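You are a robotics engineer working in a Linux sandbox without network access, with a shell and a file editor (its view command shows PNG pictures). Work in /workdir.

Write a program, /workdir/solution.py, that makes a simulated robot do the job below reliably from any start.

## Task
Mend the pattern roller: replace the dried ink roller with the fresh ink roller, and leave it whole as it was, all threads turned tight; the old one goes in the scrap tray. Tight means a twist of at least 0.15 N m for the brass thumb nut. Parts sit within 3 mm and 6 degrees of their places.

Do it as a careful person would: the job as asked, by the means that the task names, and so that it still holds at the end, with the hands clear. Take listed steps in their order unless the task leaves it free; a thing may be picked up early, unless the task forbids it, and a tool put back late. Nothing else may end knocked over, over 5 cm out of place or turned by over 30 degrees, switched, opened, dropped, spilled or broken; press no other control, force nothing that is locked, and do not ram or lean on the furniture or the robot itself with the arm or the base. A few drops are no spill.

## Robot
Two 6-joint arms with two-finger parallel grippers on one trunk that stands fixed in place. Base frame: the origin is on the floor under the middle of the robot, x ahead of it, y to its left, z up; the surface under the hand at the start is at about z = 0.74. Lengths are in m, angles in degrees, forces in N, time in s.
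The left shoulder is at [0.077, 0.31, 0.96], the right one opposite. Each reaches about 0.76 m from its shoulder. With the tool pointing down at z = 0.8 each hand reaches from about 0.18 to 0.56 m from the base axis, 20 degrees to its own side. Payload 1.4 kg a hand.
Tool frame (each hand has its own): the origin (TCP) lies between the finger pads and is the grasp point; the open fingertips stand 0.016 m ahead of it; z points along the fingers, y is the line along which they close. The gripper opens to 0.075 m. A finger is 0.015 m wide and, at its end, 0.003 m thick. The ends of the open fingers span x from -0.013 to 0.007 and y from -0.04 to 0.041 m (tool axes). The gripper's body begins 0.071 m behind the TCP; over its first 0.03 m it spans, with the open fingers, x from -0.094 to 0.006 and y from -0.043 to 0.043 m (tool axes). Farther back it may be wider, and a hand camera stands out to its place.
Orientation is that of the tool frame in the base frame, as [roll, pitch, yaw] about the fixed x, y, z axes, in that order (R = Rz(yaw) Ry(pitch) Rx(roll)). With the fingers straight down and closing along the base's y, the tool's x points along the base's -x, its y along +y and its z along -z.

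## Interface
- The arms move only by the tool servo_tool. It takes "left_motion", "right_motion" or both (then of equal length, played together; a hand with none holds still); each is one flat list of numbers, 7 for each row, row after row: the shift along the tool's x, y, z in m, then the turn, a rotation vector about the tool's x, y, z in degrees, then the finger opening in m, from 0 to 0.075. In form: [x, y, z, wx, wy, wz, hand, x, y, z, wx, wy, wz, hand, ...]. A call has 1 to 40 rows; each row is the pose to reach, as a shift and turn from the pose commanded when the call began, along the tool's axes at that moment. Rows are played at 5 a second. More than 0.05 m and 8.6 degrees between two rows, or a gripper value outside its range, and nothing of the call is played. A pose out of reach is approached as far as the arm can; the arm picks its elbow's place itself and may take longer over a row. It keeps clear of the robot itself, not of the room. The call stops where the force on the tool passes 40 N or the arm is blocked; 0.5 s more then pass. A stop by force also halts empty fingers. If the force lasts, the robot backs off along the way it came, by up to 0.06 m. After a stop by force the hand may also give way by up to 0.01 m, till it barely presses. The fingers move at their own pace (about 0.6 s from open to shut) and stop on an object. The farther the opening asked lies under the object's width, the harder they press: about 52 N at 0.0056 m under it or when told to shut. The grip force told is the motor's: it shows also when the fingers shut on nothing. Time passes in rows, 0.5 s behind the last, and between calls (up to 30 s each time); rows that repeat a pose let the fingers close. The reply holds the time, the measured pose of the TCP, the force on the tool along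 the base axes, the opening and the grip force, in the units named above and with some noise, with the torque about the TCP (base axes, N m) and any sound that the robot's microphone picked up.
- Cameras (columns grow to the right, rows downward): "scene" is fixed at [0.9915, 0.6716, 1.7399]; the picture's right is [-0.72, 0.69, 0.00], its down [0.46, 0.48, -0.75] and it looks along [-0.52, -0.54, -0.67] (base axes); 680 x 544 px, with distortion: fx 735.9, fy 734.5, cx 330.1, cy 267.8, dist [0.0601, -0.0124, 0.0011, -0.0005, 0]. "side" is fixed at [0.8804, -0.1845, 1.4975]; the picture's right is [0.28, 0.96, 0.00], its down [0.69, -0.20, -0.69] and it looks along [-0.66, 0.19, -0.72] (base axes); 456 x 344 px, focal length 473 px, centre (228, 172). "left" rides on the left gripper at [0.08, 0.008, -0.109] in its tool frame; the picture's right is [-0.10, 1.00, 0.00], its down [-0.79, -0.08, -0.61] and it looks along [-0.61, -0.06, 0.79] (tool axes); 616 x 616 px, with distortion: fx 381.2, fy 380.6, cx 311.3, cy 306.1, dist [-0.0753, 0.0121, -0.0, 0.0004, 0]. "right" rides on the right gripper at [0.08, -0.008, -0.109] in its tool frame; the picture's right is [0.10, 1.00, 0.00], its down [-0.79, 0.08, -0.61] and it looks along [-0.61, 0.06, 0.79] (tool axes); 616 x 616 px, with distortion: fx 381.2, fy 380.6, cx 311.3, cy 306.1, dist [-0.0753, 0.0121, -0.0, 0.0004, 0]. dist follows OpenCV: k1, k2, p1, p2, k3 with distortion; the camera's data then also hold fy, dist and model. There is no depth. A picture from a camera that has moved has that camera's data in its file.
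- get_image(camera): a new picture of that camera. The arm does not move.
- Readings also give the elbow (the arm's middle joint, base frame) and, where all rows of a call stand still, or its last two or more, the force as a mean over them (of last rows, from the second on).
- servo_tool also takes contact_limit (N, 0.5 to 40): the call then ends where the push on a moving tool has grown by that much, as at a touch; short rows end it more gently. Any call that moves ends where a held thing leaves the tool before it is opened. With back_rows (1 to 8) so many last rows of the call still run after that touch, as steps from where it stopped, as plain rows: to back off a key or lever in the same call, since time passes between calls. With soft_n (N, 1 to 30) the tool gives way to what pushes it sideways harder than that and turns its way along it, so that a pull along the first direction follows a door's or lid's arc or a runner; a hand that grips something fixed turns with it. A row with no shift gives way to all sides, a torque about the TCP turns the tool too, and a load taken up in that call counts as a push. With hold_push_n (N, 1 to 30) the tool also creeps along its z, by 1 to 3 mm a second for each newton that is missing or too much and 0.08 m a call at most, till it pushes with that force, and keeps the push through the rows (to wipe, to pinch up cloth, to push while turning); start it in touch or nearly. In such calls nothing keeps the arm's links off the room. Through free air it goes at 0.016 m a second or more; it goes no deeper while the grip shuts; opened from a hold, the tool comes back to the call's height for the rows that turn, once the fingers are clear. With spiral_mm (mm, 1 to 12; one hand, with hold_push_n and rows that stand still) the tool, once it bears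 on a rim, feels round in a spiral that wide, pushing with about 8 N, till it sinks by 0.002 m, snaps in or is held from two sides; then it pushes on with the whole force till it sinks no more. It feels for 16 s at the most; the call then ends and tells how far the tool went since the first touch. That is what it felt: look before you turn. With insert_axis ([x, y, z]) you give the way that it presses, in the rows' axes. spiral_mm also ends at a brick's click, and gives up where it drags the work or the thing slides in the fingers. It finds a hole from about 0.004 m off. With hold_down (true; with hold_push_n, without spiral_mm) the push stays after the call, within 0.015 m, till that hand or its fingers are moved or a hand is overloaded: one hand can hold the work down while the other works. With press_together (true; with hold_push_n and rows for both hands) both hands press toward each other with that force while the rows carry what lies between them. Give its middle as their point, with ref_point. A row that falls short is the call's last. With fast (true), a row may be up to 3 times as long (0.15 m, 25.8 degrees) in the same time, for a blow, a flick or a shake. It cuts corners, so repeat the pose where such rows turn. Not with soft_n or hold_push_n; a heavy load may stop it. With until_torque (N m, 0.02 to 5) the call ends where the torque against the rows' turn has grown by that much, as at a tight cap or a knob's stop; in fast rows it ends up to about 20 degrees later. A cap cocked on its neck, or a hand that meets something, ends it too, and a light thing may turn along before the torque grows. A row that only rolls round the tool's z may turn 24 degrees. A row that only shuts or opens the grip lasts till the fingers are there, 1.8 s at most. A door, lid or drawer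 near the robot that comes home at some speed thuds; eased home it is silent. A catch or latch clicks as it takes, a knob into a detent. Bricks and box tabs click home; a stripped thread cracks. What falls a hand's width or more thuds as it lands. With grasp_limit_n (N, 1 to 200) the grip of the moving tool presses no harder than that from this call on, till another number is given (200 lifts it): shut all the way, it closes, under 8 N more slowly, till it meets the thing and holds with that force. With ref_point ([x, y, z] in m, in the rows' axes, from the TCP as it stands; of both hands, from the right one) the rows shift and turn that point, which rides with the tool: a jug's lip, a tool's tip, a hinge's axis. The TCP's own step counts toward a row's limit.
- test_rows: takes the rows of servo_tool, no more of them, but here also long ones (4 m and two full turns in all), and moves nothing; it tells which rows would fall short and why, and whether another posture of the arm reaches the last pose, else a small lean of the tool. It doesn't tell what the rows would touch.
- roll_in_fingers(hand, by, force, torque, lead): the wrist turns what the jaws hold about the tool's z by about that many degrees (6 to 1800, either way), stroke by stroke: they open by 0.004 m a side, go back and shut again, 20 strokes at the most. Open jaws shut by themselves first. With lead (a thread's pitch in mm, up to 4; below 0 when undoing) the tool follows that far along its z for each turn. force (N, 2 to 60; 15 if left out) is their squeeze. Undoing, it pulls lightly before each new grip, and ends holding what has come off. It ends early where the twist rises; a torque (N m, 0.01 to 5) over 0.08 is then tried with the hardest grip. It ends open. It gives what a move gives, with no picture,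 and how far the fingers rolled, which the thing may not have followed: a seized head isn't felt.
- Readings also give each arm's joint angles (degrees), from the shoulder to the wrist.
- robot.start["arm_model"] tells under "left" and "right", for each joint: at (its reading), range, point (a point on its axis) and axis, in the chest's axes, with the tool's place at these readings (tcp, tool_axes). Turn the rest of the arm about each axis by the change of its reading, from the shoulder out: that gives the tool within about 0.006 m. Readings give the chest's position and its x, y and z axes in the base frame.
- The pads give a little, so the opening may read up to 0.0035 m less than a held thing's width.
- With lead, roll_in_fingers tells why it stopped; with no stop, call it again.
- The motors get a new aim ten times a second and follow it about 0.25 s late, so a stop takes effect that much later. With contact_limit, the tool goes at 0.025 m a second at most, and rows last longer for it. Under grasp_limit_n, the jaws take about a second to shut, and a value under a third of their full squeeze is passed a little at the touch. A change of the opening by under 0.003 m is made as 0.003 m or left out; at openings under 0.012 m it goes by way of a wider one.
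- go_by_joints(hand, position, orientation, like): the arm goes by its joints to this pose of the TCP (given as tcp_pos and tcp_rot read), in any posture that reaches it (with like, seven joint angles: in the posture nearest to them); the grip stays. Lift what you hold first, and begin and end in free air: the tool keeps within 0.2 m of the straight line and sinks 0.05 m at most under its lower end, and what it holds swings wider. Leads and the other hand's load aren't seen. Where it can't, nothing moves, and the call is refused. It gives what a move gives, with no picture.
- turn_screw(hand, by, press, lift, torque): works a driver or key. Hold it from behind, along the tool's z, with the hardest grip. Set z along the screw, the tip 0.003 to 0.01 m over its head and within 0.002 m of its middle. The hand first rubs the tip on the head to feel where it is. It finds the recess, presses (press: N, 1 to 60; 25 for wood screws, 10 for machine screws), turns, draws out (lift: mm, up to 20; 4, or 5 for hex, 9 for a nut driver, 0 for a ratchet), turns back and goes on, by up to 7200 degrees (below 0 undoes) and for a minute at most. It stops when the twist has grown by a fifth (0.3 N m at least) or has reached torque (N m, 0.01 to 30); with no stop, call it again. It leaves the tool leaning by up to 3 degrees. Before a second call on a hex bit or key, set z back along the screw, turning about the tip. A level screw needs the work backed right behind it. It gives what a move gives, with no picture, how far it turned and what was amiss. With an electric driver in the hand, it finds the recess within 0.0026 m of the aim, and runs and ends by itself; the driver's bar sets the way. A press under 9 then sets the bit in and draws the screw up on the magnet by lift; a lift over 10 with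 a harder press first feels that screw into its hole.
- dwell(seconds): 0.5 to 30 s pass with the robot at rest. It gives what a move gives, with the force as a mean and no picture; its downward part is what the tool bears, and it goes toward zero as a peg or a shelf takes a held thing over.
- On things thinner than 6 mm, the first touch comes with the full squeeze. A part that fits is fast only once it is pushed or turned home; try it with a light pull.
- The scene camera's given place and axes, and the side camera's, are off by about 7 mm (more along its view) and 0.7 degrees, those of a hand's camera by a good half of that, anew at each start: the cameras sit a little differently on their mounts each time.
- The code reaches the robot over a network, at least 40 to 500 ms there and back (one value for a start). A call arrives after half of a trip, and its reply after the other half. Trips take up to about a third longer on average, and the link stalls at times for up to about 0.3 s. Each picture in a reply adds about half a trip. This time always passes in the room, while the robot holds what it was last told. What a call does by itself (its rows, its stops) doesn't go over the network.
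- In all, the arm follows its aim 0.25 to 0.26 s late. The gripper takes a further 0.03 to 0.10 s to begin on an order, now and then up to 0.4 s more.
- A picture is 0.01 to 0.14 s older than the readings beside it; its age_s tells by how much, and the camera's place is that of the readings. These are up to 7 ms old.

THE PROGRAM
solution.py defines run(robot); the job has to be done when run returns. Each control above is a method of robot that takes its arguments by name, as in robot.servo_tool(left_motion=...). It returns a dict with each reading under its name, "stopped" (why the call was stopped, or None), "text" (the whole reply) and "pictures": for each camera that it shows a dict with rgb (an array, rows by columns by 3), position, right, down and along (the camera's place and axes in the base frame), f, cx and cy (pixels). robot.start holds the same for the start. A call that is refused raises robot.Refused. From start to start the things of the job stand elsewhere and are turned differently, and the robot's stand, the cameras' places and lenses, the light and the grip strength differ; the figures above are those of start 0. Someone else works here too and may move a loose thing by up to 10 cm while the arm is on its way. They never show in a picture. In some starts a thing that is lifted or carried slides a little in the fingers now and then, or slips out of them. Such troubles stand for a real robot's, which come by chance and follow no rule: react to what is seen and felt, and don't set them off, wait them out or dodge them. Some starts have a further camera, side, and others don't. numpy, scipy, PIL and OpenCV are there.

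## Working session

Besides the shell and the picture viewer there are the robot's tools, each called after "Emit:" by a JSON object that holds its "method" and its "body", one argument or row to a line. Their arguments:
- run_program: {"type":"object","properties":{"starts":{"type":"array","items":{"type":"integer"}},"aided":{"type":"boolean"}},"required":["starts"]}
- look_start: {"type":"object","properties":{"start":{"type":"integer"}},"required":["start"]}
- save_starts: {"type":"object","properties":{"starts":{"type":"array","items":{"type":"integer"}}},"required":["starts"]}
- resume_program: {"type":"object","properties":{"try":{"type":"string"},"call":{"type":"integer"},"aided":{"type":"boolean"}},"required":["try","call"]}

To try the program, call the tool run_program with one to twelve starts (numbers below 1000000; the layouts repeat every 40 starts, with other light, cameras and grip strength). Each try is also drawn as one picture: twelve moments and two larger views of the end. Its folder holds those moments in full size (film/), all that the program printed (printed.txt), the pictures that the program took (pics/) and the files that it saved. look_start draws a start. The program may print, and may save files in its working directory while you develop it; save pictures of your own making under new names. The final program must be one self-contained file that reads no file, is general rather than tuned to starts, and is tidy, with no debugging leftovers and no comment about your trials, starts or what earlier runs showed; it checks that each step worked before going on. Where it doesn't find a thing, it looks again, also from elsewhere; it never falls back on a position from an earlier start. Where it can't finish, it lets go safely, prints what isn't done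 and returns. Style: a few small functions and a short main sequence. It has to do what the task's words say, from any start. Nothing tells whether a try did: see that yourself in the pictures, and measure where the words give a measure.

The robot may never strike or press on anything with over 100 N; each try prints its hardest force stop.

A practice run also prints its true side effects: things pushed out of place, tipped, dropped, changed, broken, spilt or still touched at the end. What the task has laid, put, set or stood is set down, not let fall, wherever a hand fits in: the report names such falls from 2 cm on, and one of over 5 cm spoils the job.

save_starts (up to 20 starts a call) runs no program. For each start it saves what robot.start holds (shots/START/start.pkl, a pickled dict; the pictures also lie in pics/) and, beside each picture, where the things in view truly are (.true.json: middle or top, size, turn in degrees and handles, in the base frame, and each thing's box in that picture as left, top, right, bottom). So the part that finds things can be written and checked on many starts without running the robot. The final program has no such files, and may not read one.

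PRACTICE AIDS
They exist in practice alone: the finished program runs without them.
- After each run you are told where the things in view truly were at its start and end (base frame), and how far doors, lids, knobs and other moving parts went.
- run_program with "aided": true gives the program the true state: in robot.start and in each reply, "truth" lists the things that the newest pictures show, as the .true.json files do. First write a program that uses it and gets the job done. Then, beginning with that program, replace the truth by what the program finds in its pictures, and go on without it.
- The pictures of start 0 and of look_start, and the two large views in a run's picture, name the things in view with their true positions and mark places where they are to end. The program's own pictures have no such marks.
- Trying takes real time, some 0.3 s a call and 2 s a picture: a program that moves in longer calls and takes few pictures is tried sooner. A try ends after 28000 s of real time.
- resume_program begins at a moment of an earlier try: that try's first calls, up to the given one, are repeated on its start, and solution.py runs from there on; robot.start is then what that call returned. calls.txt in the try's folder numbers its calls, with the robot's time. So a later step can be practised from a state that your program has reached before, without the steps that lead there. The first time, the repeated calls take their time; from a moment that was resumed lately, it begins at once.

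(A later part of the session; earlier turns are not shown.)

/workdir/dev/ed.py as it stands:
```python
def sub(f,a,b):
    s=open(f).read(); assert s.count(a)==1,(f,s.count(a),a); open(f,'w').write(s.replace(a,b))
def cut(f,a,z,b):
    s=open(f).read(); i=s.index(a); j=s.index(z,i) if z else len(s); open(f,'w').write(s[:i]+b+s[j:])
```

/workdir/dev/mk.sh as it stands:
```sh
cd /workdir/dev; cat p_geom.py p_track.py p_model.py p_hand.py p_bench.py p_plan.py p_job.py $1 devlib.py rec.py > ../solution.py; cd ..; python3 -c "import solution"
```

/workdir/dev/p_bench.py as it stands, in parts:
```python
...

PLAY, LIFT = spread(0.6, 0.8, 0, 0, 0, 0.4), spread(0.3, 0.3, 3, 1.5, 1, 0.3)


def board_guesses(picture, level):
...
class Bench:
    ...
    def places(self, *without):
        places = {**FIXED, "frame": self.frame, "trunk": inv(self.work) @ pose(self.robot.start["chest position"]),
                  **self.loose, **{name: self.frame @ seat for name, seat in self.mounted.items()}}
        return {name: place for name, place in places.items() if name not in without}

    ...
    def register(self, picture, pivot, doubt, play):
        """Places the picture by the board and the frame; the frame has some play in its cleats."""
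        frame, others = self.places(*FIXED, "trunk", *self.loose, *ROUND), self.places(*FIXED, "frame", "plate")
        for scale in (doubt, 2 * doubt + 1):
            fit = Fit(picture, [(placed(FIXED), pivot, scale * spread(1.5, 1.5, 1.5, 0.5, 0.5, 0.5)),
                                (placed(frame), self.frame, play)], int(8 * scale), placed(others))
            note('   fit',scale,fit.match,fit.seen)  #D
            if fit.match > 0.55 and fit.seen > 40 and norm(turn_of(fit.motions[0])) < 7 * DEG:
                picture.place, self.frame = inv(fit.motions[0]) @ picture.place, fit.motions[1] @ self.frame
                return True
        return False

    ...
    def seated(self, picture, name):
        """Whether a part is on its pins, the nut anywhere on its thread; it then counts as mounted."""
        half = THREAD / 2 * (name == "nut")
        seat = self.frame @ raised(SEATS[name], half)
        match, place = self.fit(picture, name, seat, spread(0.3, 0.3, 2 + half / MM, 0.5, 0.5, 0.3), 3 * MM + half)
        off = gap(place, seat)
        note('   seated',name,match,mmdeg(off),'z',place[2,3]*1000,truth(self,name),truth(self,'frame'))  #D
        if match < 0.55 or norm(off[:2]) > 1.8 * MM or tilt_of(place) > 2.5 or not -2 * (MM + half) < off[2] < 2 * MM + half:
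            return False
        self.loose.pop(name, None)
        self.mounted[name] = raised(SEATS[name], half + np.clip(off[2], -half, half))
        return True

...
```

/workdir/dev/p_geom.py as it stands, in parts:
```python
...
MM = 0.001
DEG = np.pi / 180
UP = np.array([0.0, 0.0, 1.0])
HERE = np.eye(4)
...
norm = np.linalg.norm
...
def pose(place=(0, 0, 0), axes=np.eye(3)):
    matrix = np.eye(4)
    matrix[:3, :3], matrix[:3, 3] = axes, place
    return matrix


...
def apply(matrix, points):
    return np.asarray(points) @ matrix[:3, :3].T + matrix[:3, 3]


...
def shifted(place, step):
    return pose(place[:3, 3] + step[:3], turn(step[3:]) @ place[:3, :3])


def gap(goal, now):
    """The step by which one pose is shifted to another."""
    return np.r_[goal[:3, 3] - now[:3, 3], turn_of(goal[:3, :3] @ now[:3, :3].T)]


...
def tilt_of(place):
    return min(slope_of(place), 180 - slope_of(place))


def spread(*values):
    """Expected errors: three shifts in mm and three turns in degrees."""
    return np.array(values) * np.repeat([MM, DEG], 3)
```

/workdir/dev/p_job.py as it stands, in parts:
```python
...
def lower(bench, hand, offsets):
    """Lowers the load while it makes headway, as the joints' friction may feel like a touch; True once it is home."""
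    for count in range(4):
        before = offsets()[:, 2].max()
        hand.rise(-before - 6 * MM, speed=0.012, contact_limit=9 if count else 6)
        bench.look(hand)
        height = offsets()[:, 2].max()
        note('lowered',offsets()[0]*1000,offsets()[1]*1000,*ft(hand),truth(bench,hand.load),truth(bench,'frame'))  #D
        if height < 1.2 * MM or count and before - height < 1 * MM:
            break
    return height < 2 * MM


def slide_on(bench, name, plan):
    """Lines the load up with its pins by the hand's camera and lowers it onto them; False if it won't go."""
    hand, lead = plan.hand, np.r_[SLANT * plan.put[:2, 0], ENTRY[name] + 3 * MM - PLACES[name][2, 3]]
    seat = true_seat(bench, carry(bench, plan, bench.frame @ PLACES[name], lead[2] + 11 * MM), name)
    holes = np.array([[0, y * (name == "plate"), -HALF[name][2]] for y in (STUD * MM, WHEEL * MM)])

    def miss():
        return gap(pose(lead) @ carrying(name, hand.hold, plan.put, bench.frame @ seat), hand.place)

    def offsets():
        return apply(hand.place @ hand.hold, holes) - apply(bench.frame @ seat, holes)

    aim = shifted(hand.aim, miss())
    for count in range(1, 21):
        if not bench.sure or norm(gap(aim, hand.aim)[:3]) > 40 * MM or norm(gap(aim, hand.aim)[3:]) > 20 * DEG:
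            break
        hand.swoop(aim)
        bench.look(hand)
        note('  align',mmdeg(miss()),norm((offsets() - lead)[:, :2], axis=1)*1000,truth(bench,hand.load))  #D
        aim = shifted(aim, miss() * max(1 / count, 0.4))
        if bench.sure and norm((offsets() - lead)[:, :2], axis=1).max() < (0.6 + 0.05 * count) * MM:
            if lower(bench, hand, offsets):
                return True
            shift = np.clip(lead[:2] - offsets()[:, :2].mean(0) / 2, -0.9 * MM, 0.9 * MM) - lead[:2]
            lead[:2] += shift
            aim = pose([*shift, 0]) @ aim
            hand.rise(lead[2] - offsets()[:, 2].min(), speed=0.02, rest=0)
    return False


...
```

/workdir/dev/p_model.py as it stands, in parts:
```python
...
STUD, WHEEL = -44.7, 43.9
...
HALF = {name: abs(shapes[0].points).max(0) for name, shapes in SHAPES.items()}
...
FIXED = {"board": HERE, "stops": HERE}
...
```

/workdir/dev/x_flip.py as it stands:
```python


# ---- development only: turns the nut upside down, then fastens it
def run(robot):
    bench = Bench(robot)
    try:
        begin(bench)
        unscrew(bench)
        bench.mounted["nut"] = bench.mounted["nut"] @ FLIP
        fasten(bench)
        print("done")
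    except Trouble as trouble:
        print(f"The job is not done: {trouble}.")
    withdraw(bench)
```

```bash
cd /workdir/dev; cat > /tmp/e.py <<'E'
from ed import *
sub('p_job.py','''        if height < 1.2 * MM or count and before - height < 1 * MM:
''','''        if norm(offsets()[:, :2], axis=1).max() > 2.6 * MM or tilt_of(hand.place @ hand.hold) > 6:
            return False
        if height < 1.2 * MM or count and before - height < 1 * MM:
''')
sub('p_job.py','''    aim = shifted(hand.aim, miss())
    for count in range(1, 21):
        if not bench.sure or norm(gap(aim, hand.aim)[:3]) > 40 * MM or norm(gap(aim, hand.aim)[3:]) > 20 * DEG:
            break
''','''    aim, failures = shifted(hand.aim, miss()), 0
    for count in range(1, 21):
        step = gap(aim, hand.aim)
        if not bench.sure or failures == 4 or norm(step[:3]) > 40 * MM or norm(step[3:]) > 20 * DEG:
            break
''')
sub('p_job.py','''            lead[:2] += shift
            aim = pose([*shift, 0]) @ aim
''','''            lead[:2] += shift
            aim, failures = pose([*shift, 0]) @ aim, failures + 1
''')
sub('p_bench.py','''        frame, others = self.places(*FIXED, "trunk"''','''        if abs(apply(self.frame, ENDS) - ENDS)[:, :2].max() > 3 * MM:  # More than the cleats allow.
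            self.frame = HERE
        frame, others = self.places(*FIXED, "trunk"''')
sub('p_bench.py','''spread(0.3, 0.3, 3, 1.5, 1, 0.3)
''','''spread(0.3, 0.3, 3, 1.5, 1, 0.3)
ENDS = np.array([[0, STUD, 0], [0, WHEEL, 0]]) * MM
''')
sub('p_bench.py','''        if match < 0.55 or norm(off[:2]) > 1.8 * MM or tilt_of(place) > 2.5 or not -2 * (MM + half) < off[2] < 2 * MM + half:
            return False
''','''        level = tilt_of(place) < 2.5 and -2 * (MM + half) < off[2] < 2 * MM + half
        if match < 0.55 or norm(off[:2]) > 1.8 * MM or not level:
            return False
''')
sub('p_job.py','''    holes = np.array([[0, y * (name == "plate"), -HALF[name][2]] for y in (STUD * MM, WHEEL * MM)])
''','''    holes = ENDS * (name == "plate") - UP * HALF[name][2]
''')
E
PYTHONPATH=. python3 /tmp/e.py; python3 final.py; sh mk.sh x_flip.py
```

```text
once: ['run']
undefined: {'trouble'}
long: []
1495 lines
unused in rim {'place', 'eye'}
```

Emit:
{"method": "run_program", "body": {
  "starts": [2,6,13,22,1,35],
  "aided": true
}}

```text
start 2: the program ran to its end; ended at 727 s after 383 calls; force stops 0; side effects: none; picture: runs/026_start2/film.png
truly, at the start (base frame, m): stamp wheel middle [0.42, 0.145, 0.77], turned -90.0 degrees; fresh ink roller middle [0.427, 0.206, 0.762], turned -89.0 degrees; side plate middle [0.42, 0.099, 0.788], turned -90.0 degrees; brass thumb nut middle [0.42, 0.057, 0.796], turned -90.0 degrees; dried ink roller middle [0.42, 0.101, 0.77], turned -90.0 degrees; roller scrap top [0.345, -0.115, 0.753], turned -90.0 degrees; scrap tray middle [0.345, -0.115, 0.761], turned -90.0 degrees; pattern roller board middle [0.36, 0.05, 0.75], turned -90.0 degrees; roller frame middle [0.42, 0.053, 0.775], turned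 -90.0 degrees; ink pad middle [0.57, 0.33, 0.748], turned -90.0 degrees; word stamp middle [0.52, -0.18, 0.777], turned -90.0 degrees; craft mat middle [0.57, 0.07, 0.741], turned -90.0 degrees; word stamp middle [0.52, -0.28, 0.777], turned -90.0 degrees; card offcut middle [0.6, -0.115, 0.741], turned -168.0 degrees; ink pad middle [0.57, 0.47, 0.748], turned -90.0 degrees; marker middle [0.625, -0.23, 0.747], turned -96.0 degrees
truly, at the end (base frame, m): stamp wheel middle [0.421, 0.145, 0.77], turned -90.0 degrees; fresh ink roller middle [0.428, 0.206, 0.762], turned -89.0 degrees; side plate middle [0.421, 0.099, 0.788], turned -90.0 degrees; brass thumb nut middle [0.42, 0.057, 0.796], turned 166.0 degrees; dried ink roller middle [0.421, 0.101, 0.77], turned -89.0 degrees; roller scrap top [0.345, -0.115, 0.753], turned -90.0 degrees; chipboard tag middle [0.494, -0.42, 0.8], turned -90.0 degrees; chipboard tag middle [0.516, -0.42, 0.8], turned -90.0 degrees; chipboard tag middle [0.538, -0.42, 0.8], turned -90.0 degrees; scrap tray middle [0.345, -0.115, 0.761], turned -90.0 degrees; tag rack middle [0.53, -0.42, 0.759], turned -90.0 degrees; word stamp middle [0.52, -0.28, 0.777], turned -90.0 degrees; chipboard tag middle [0.565, -0.42, 0.8], turned -90.0 degrees; ink pad middle [0.57, 0.47, 0.748], turned -90.0 degrees; ink pad middle [0.57, 0.33, 0.748], turned -90.0 degrees; word stamp middle [0.52, -0.18, 0.777], turned -90.0 degrees
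The thumb nut slipped out of the fingers.
The thumb nut bears a twist of 0.31 N m.
done

start 6: the program ran to its end; ended at 1040 s after 570 calls; force stops 0; side effects: none; picture: runs/026_start6/film.png
truly, at the start (base frame, m): stamp wheel middle [0.52, 0.095, 0.77], turned -90.0 degrees; fresh ink roller middle [0.419, 0.131, 0.762], turned 95.0 degrees; side plate middle [0.52, 0.049, 0.788], turned -90.0 degrees; brass thumb nut middle [0.52, 0.007, 0.796], turned -90.0 degrees; dried ink roller middle [0.52, 0.051, 0.77], turned -90.0 degrees; roller scrap top [0.445, -0.165, 0.753], turned -90.0 degrees; scrap tray middle [0.445, -0.165, 0.761], turned -90.0 degrees; pattern roller board middle [0.46, 0.0, 0.75], turned -90.0 degrees; roller frame middle [0.52, 0.003, 0.775], turned -90.0 degrees; word stamp middle [0.62, -0.23, 0.777], turned -90.0 degrees; word stamp middle [0.62, -0.33, 0.777], turned -90.0 degrees
truly, at the end (base frame, m): stamp wheel middle [0.519, 0.095, 0.77], turned -89.0 degrees; fresh ink roller middle [0.419, 0.131, 0.762], turned 95.0 degrees; side plate middle [0.52, 0.049, 0.788], turned -90.0 degrees; brass thumb nut middle [0.523, 0.006, 0.803], turned 109.0 degrees; dried ink roller middle [0.52, 0.051, 0.77], turned -90.0 degrees; roller scrap top [0.445, -0.165, 0.753], turned -90.0 degrees; scrap tray middle [0.445, -0.165, 0.761], turned -90.0 degrees; chipboard tag middle [0.594, -0.47, 0.8], turned -90.0 degrees; chipboard tag middle [0.616, -0.47, 0.8], turned -90.0 degrees; word stamp middle [0.62, -0.33, 0.777], turned -90.0 degrees; chipboard tag middle [0.638, -0.47, 0.8], turned -90.0 degrees; tag rack middle [0.63, -0.47, 0.759], turned -90.0 degrees
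truly, parts that move: tag punch lever turns from 0 (shut) to 26 (open) degrees: -0 at the start, -0 to -0 on the way, -0 at the end; eyelet press handle turns from 0 (shut) to 60 (open) degrees: -0 at the start, -0 to -0 on the way, -0 at the end
The job is not done: the thumb nut could not be brought to its place.

start 13: the program ran to its end; ended at 688 s after 347 calls; force stops 0; side effects: none; picture: runs/026_start13/film.png
truly, at the start (base frame, m): stamp wheel middle [0.52, 0.145, 0.77], turned -90.0 degrees; fresh ink roller middle [0.464, 0.053, 0.762], turned 66.0 degrees; side plate middle [0.52, 0.099, 0.788], turned -90.0 degrees; brass thumb nut middle [0.52, 0.057, 0.796], turned -90.0 degrees; dried ink roller middle [0.52, 0.101, 0.77], turned -90.0 degrees; roller scrap top [0.445, -0.115, 0.753], turned -90.0 degrees; scrap tray middle [0.445, -0.115, 0.761], turned -90.0 degrees; pattern roller board middle [0.46, 0.05, 0.75], turned -90.0 degrees; roller frame middle [0.52, 0.053, 0.775], turned -90.0 degrees; word stamp middle [0.62, -0.18, 0.777], turned -90.0 degrees; craft mat middle [0.67, 0.07, 0.741], turned -90.0 degrees
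truly, at the end (base frame, m): stamp wheel middle [0.52, 0.145, 0.77], turned -91.0 degrees; fresh ink roller middle [0.464, 0.053, 0.762], turned 66.0 degrees; side plate middle [0.52, 0.099, 0.788], turned -91.0 degrees; brass thumb nut middle [0.52, 0.057, 0.796], turned 106.0 degrees; dried ink roller middle [0.52, 0.101, 0.77], turned -90.0 degrees; roller scrap top [0.445, -0.115, 0.753], turned -90.0 degrees; chipboard tag middle [0.594, -0.42, 0.8], turned -90.0 degrees; scrap tray middle [0.445, -0.115, 0.761], turned -90.0 degrees; chipboard tag middle [0.616, -0.42, 0.8], turned -90.0 degrees; chipboard tag middle [0.638, -0.42, 0.8], turned -90.0 degrees; tag rack middle [0.63, -0.42, 0.759], turned -90.0 degrees; word stamp middle [0.62, -0.28, 0.777], turned -90.0 degrees
truly, parts that move: tag punch lever turns from 0 (shut) to 26 (open) degrees: -0 at the start, -0 to -0 on the way, -0 at the end
The thumb nut bears a twist of 0.32 N m.
done

start 22: the program ran to its end; ended at 499 s after 245 calls; force stops 0; side effects: none; picture: runs/026_start22/film.png
truly, at the start (base frame, m): stamp wheel middle [0.37, -0.005, 0.77], turned -90.0 degrees; fresh ink roller middle [0.409, 0.065, 0.762], turned -146.0 degrees; side plate middle [0.37, -0.051, 0.788], turned -90.0 degrees; brass thumb nut middle [0.37, -0.093, 0.796], turned -90.0 degrees; dried ink roller middle [0.37, -0.049, 0.77], turned -90.0 degrees; roller scrap top [0.295, -0.265, 0.753], turned -90.0 degrees; roller frame middle [0.37, -0.097, 0.775], turned -90.0 degrees; pattern roller board middle [0.31, -0.1, 0.75], turned -90.0 degrees; scrap tray middle [0.295, -0.265, 0.761], turned -90.0 degrees; word stamp middle [0.47, -0.33, 0.777], turned -90.0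 degrees; craft mat middle [0.52, -0.08, 0.741], turned -90.0 degrees; ink pad middle [0.52, 0.18, 0.748], turned -90.0 degrees; card offcut middle [0.55, -0.265, 0.741], turned -168.0 degrees; word stamp middle [0.47, -0.43, 0.777], turned -90.0 degrees; ink pad middle [0.52, 0.32, 0.748], turned -90.0 degrees; marker middle [0.575, -0.38, 0.747], turned -96.0 degrees
truly, at the end (base frame, m): stamp wheel middle [0.369, -0.005, 0.77], turned -90.0 degrees; fresh ink roller middle [0.409, 0.065, 0.762], turned -146.0 degrees; side plate middle [0.37, -0.051, 0.788], turned -90.0 degrees; brass thumb nut middle [0.321, -0.156, 0.761], turned -40.0 degrees; dried ink roller middle [0.369, -0.049, 0.77], turned -90.0 degrees; roller scrap top [0.295, -0.265, 0.753], turned -90.0 degrees; scrap tray middle [0.295, -0.265, 0.761], turned -90.0 degrees; word stamp middle [0.47, -0.43, 0.777], turned -90.0 degrees; glitter jar middle [0.32, 0.61, 0.768], turned -80.0 degrees; chipboard tag middle [0.445, -0.57, 0.8], turned -90.0 degrees; word stamp middle [0.47, -0.33, 0.777], turned -90.0 degrees; glue bottle middle [0.4, 0.6, 0.8], turned -110.0 degrees; chipboard tag middle [0.467, -0.57, 0.8], turned -90.0 degrees; chipboard tag middle [0.489, -0.57, 0.8], turned -90.0 degrees; tag rack middle [0.48, -0.57, 0.759], turned -90.0 degrees; chipboard tag middle [0.515, -0.57, 0.8], turned -90.0 degrees
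truly, parts that move: tag punch lever turns from 0 (shut) to 26 (open) degrees: -0 at the start, -0 to -0 on the way, -0 at the end
The job is not done: the thumb nut could not be brought to its place.

start 1: the program ran to its end; ended at 844 s after 459 calls; force stops 0; side effects: none; picture: runs/026_start1/film.png
truly, at the start (base frame, m): stamp wheel middle [0.52, 0.095, 0.77], turned -90.0 degrees; fresh ink roller middle [0.461, 0.198, 0.762], turned -56.0 degrees; side plate middle [0.52, 0.049, 0.788], turned -90.0 degrees; brass thumb nut middle [0.52, 0.007, 0.796], turned -90.0 degrees; dried ink roller middle [0.52, 0.051, 0.77], turned -90.0 degrees; roller scrap top [0.445, -0.165, 0.753], turned -90.0 degrees; scrap tray middle [0.445, -0.165, 0.761], turned -90.0 degrees; pattern roller board middle [0.46, 0.0, 0.75], turned -90.0 degrees; roller frame middle [0.52, 0.003, 0.775], turned -90.0 degrees; word stamp middle [0.62, -0.23, 0.777], turned -90.0 degrees
truly, at the end (base frame, m): stamp wheel middle [0.52, 0.096, 0.77], turned -89.0 degrees; fresh ink roller middle [0.461, 0.199, 0.762], turned -56.0 degrees; side plate middle [0.52, 0.051, 0.788], turned -91.0 degrees; brass thumb nut middle [0.519, 0.008, 0.796], turned -90.0 degrees; dried ink roller middle [0.52, 0.053, 0.77], turned -91.0 degrees; roller scrap top [0.445, -0.164, 0.753], turned -90.0 degrees; scrap tray middle [0.445, -0.164, 0.761], turned -90.0 degrees; chipboard tag middle [0.594, -0.47, 0.8], turned -90.0 degrees; chipboard tag middle [0.616, -0.47, 0.8], turned -90.0 degrees; chipboard tag middle [0.638, -0.47, 0.8], turned -90.0 degrees; word stamp middle [0.62, -0.33, 0.777], turned -90.0 degrees; tag rack middle [0.63, -0.47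, 0.759], turned -90.0 degrees
truly, parts that move: tag punch lever turns from 0 (shut) to 26 (open) degrees: -0 at the start, -0 to -0 on the way, -0 at the end
The thumb nut bears a twist of 0.29 N m.
done

start 35: the program ran to its end; ended at 1294 s after 781 calls; force stops 0; side effects: none; picture: runs/026_start35/film.png
truly, at the start (base frame, m): stamp wheel middle [0.52, 0.095, 0.77], turned -90.0 degrees; fresh ink roller middle [0.347, 0.175, 0.758], turned 11.0 degrees; side plate middle [0.52, 0.049, 0.788], turned -90.0 degrees; brass thumb nut middle [0.52, 0.007, 0.796], turned -90.0 degrees; dried ink roller middle [0.52, 0.051, 0.77], turned -90.0 degrees; roller scrap top [0.445, -0.165, 0.753], turned -90.0 degrees; scrap tray middle [0.445, -0.165, 0.761], turned -90.0 degrees; pattern roller board middle [0.46, 0.0, 0.75], turned -90.0 degrees; roller frame middle [0.52, 0.003, 0.775], turned -90.0 degrees; word stamp middle [0.62, -0.23, 0.777], turned -90.0 degrees; word stamp middle [0.62, -0.33, 0.777], turned -90.0 degrees; craft mat middle [0.67, 0.02, 0.741], turned -90.0 degrees; ink pad middle [0.67, 0.28, 0.748], turned -90.0 degrees
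truly, at the end (base frame, m): stamp wheel middle [0.522, 0.094, 0.77], turned -89.0 degrees; fresh ink roller middle [0.348, 0.175, 0.757], turned 11.0 degrees; side plate middle [0.521, 0.049, 0.788], turned -91.0 degrees; brass thumb nut middle [0.521, 0.006, 0.796], turned -119.0 degrees; dried ink roller middle [0.522, 0.051, 0.77], turned -90.0 degrees; roller scrap top [0.446, -0.165, 0.753], turned -90.0 degrees; scrap tray middle [0.446, -0.165, 0.761], turned -90.0 degrees; chipboard tag middle [0.594, -0.47, 0.8], turned -90.0 degrees; chipboard tag middle [0.616, -0.47, 0.8], turned -90.0 degrees; word stamp middle [0.62, -0.33, 0.777], turned -90.0 degrees; glitter jar middle [0.47, 0.71, 0.768], turned -80.0 degrees; tag rack middle [0.63, -0.47, 0.759], turned -90.0 degrees
truly, parts that move: tag punch lever turns from 0 (shut) to 26 (open) degrees: -0 at the start, -0 to -0 on the way, -0 at the end; eyelet press handle turns from 0 (shut) to 60 (open) degrees: -0 at the start, -0 to -0 on the way, -0 at the end
The thumb nut bears a twist of 0.03 N m.
The thumb nut bears a twist of 0.30 N m.
done
```

```bash
cd /workdir; python3 dev/sum.py 026 | cut -c1-260
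```

```text
== 026_start1 459 844s real time 1586.86 | The thumb nut bears a twist of 0.29 N m. done
  spot:fresh spot:tray spot:tray 20strokes 
  153 nut l[ 90. -42. 3.6 0. 43. 90. ] lift5/0.9 
  185 nut r[-86.72 15. 7. 0. -5.93 0. ] 
  191 nut l[-35.85 36. 7. 0. 36. 18.02] spot:nut spot:nut spot:nut spot:nut spot:nut 
  214 nut r[-69.73 22. 7. 0. -28. 40. ] spot:nut spot:nut 
  243 nut r[-83.87 0. 7. 0. -28. 34.98] 
  247 nut l[-30. 22. 3.6 0. 22. 0. ] al1>z-0.3 BLIND@290 BLIND@298 BLIND@322 BLIND@338 18strokes tight 0.02 0.29 0.03
== 026_start13 347 687s real time 1147.15 | The thumb nut bears a twist of 0.32 N m. done
  spot:fresh spot:tray spot:tray 14strokes 
  113 nut l[-140. -42. 3.6 0. 43. 90. ] slid(-1.6 3.7 11.4)@130 lift4/0.1 slid(2.8 -1.7 -14.4)@139 spot:nut 
  147 nut l[-69.5 36. 7. 0. -28. 26. ] 
  153 nut l[-123.4 15. 7. 0. -6.21 0. ] spot:nut 
  160 nut l[-68.26 29. 7. 0. -28. 33. ] 
  182 nut l[-50. 15. 3.6 0. 15. 0. ] al4>z-0.21 13strokes tight 0.00 0.32 -0.00
== 026_start2 383 726s real time 1145.06 | The thumb nut slipped out of the fingers. The thumb nut bears a twist of 0.31 N m. done
  spot:fresh spot:tray spot:tray 14strokes 
  116 nut l[-130. -42. 3.6 0. 43. 90. ] slid(-1.7 3.6 8.9)@133 lift7/-0.0 slid(2.0 -3.1 -3.0)@142 
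  148 nut r[109.67 29. 7. 0. -28. 33. ] SHORT@160['stopped in row 2 (right hand): the held thing left the tool; the commanded pose is now t SLIP nut T(-52,-108,12 -160/90)@160 spot:nut 
  166 nut l[-68.85 36. 7. 0. -28. 26. ] spot:nut 
  180 nut l[-69.08 29. 7. 0. -28. 33. ] spot:nut 
  207 nut l[10. 15. 3.6 0. 15. 0. ] al1>z-0.37 14strokes tight 0.00 0.31 0.00
== 026_start22 245 499s real time 660.73 | The job is not done: the thumb nut could not be brought to its place.
  spot:fresh spot:tray spot:tray 14strokes 
  113 nut r[130. -42. 3.6 0. 43. 90. ] slid(-1.6 4.6 13.4)@124 lift5/-0.8 slid(1.2 -5.3 11.8)@133 
  139 nut r[69.53 22. 7. 0. 1.22 0. ] 
  144 nut l[-12.72 29. 7. 0. 36. 12.82] spot:nut 
  153 nut r[ 50.5 36. 7. 0. -28. 26. ] 
  159 nut r[64.18 15. 7. 0. -2.62 0. ] spot:nut spot:nut 
  170 nut r[ 48.99 29. 7. 0. -28. 33. ] 
  178 nut r[62.71 15. 7. 0. -1.32 0. ] spot:nut spot:nut 
  188 nut r[ 52.12 36. 7. 0. -28. 26. ] 
  194 nut r[68.67 22. 7. 0. 5.38 0. ] spot:nut 
  202 nut r[ 54.04 29. 7. 0. -28. 41.21] 
  210 nut r[64.46 22. 7. 0. 6.75 0. ] 
  215 nut r[-17.43 0. 7. 0. 16.94 0. ] spot:nut 
  222 nut r[ 49.9 36. 7. 0. -28. 26. ] 
  228 nut r[69.62 15. 7. 0. -1.85 0. ] spot:nut spot:nut 
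  239 nut r[ 58.03 29. 7. 0. -28. 49.97]
== 026_start35 781 1293s real time 2202.01 | The thumb nut bears a twist of 0.03 N m. The thumb nut bears a twist of 0.30 N m. done
  spot:fresh spot:tray spot:tray 19strokes 
  156 nut l[ 90. -42. 3.6 0. 43. 90. ] slid(-1.7 3.4 -1.2)@171 lift4/-0.4 slid(3.0 -2.0 -5.3)@182 
  188 nut r[114.44 22. 7. 0. -28. 40. ] slid(3.9 -5.4 -24.4)@203 high spot:nut 
  214 nut l[-10. 22. 3.6 0. 22. 0. ] al4>z-5.21 
  244 nut l[ 90. -42. 3.6 0. 43. 90. ] slid(-2.2 3.3 7.7)@263 lift4/6.4 4strokes tight 0.02 0.03 0.00 
  470 nut l[ 80. -48. 3.6 0. 37. 90. ] 
  514 nut r[106.82 36. 7. 0. -28. 26. ] spot:nut spot:nut spot:nut spot:nut spot:nut 
  555 nut r[-52.59 22. 7. 0. 7.71 0. ] 
  559 nut l[-10. 22. 3.6 0. 22. 0. ] al4>z-0.04 18strokes tight 0.02 0.30 0.00
== 026_start6 570 1039s real time 1585.80 | The job is not done: the thumb nut could not be brought to its place.
  spot:fresh spot:tray spot:tray 19strokes 
  153 nut l[ 80. -48. 3.6 0. 37. 90. ] slid(-5.0 3.0 8.7)@167 slid(-3.0 4.7 -2.5)@169 slid(3.6 -4.2 -2.0)@185 high 
  192 nut r[108.75 22. 7. 0. -28. 40. ] high spot:nut 
  222 nut r[-37.13 22. 7. 0. 11.38 0. ] 
  244 nut l[-30. 22. 3.6 0. 22. 0. ] slid(-1.0 0.7 10.9)@265 al1>z3.92 al1>z-4.31 al6>z9.49 al2>z-2.51 
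  303 nut l[-70. 22. 3.6 0. 22. 0. ] slid(-0.2 0.2 2.5)@329 al5>z4.32 al0>z0.94 slid(-2.9 -2.1 27.6)@338 al12>z4.13 slid(-1.0 1.9 2.2)@363 al2>z2.55 spot:nut spot:nut spot:nut spot:nut 
  391 nut l[10. 22. 3.6 0. 22. 0. ] al8>z9.08 slid(-1.0 -0.9 15.1)@423 al0>z3.98 al6>z-1.72 al1>z-1.58 al1>z-1.6 slid(0.9 -0.8 13.9)@453 high 
  460 nut l[-10. 29. 3.6 0. 29. 0. ] slid(-0.6 0.5 6.9)@478 al2>z4.48 al4>z0.4 al4>z1.91 al1>z0.6 spot:nut spot:nut spot:nut 
  519 nut r[ -1.78 36. 7. 0. -28. 28.85] spot:nut 
  527 nut l[-17.69 22. 7. 0. 36. 11.79] 
  530 nut r[-15.33 29. 7. 0. 36. 34.26] spot:nut spot:nut 
  545 nut l[-15.85 29. 7. 0. 36. 17.38] spot:nut spot:nut spot:nut 
  558 nut r[ -1.76 36. 7. 0. -28. 27.3 ] spot:nut spot:nut
```

```bash
cd /workdir/dev; rm -rf bak5; mkdir bak5; cp p_*.py bak5/; sh mk.sh; tail -50 ../solution.py | head -5
```

```text
        mount(bench, "fresh")
        mount(bench, "plate")
        fasten(bench)
        inspect(bench)
        print("The pattern roller is mended and the dried roller lies in the scrap tray.")
```

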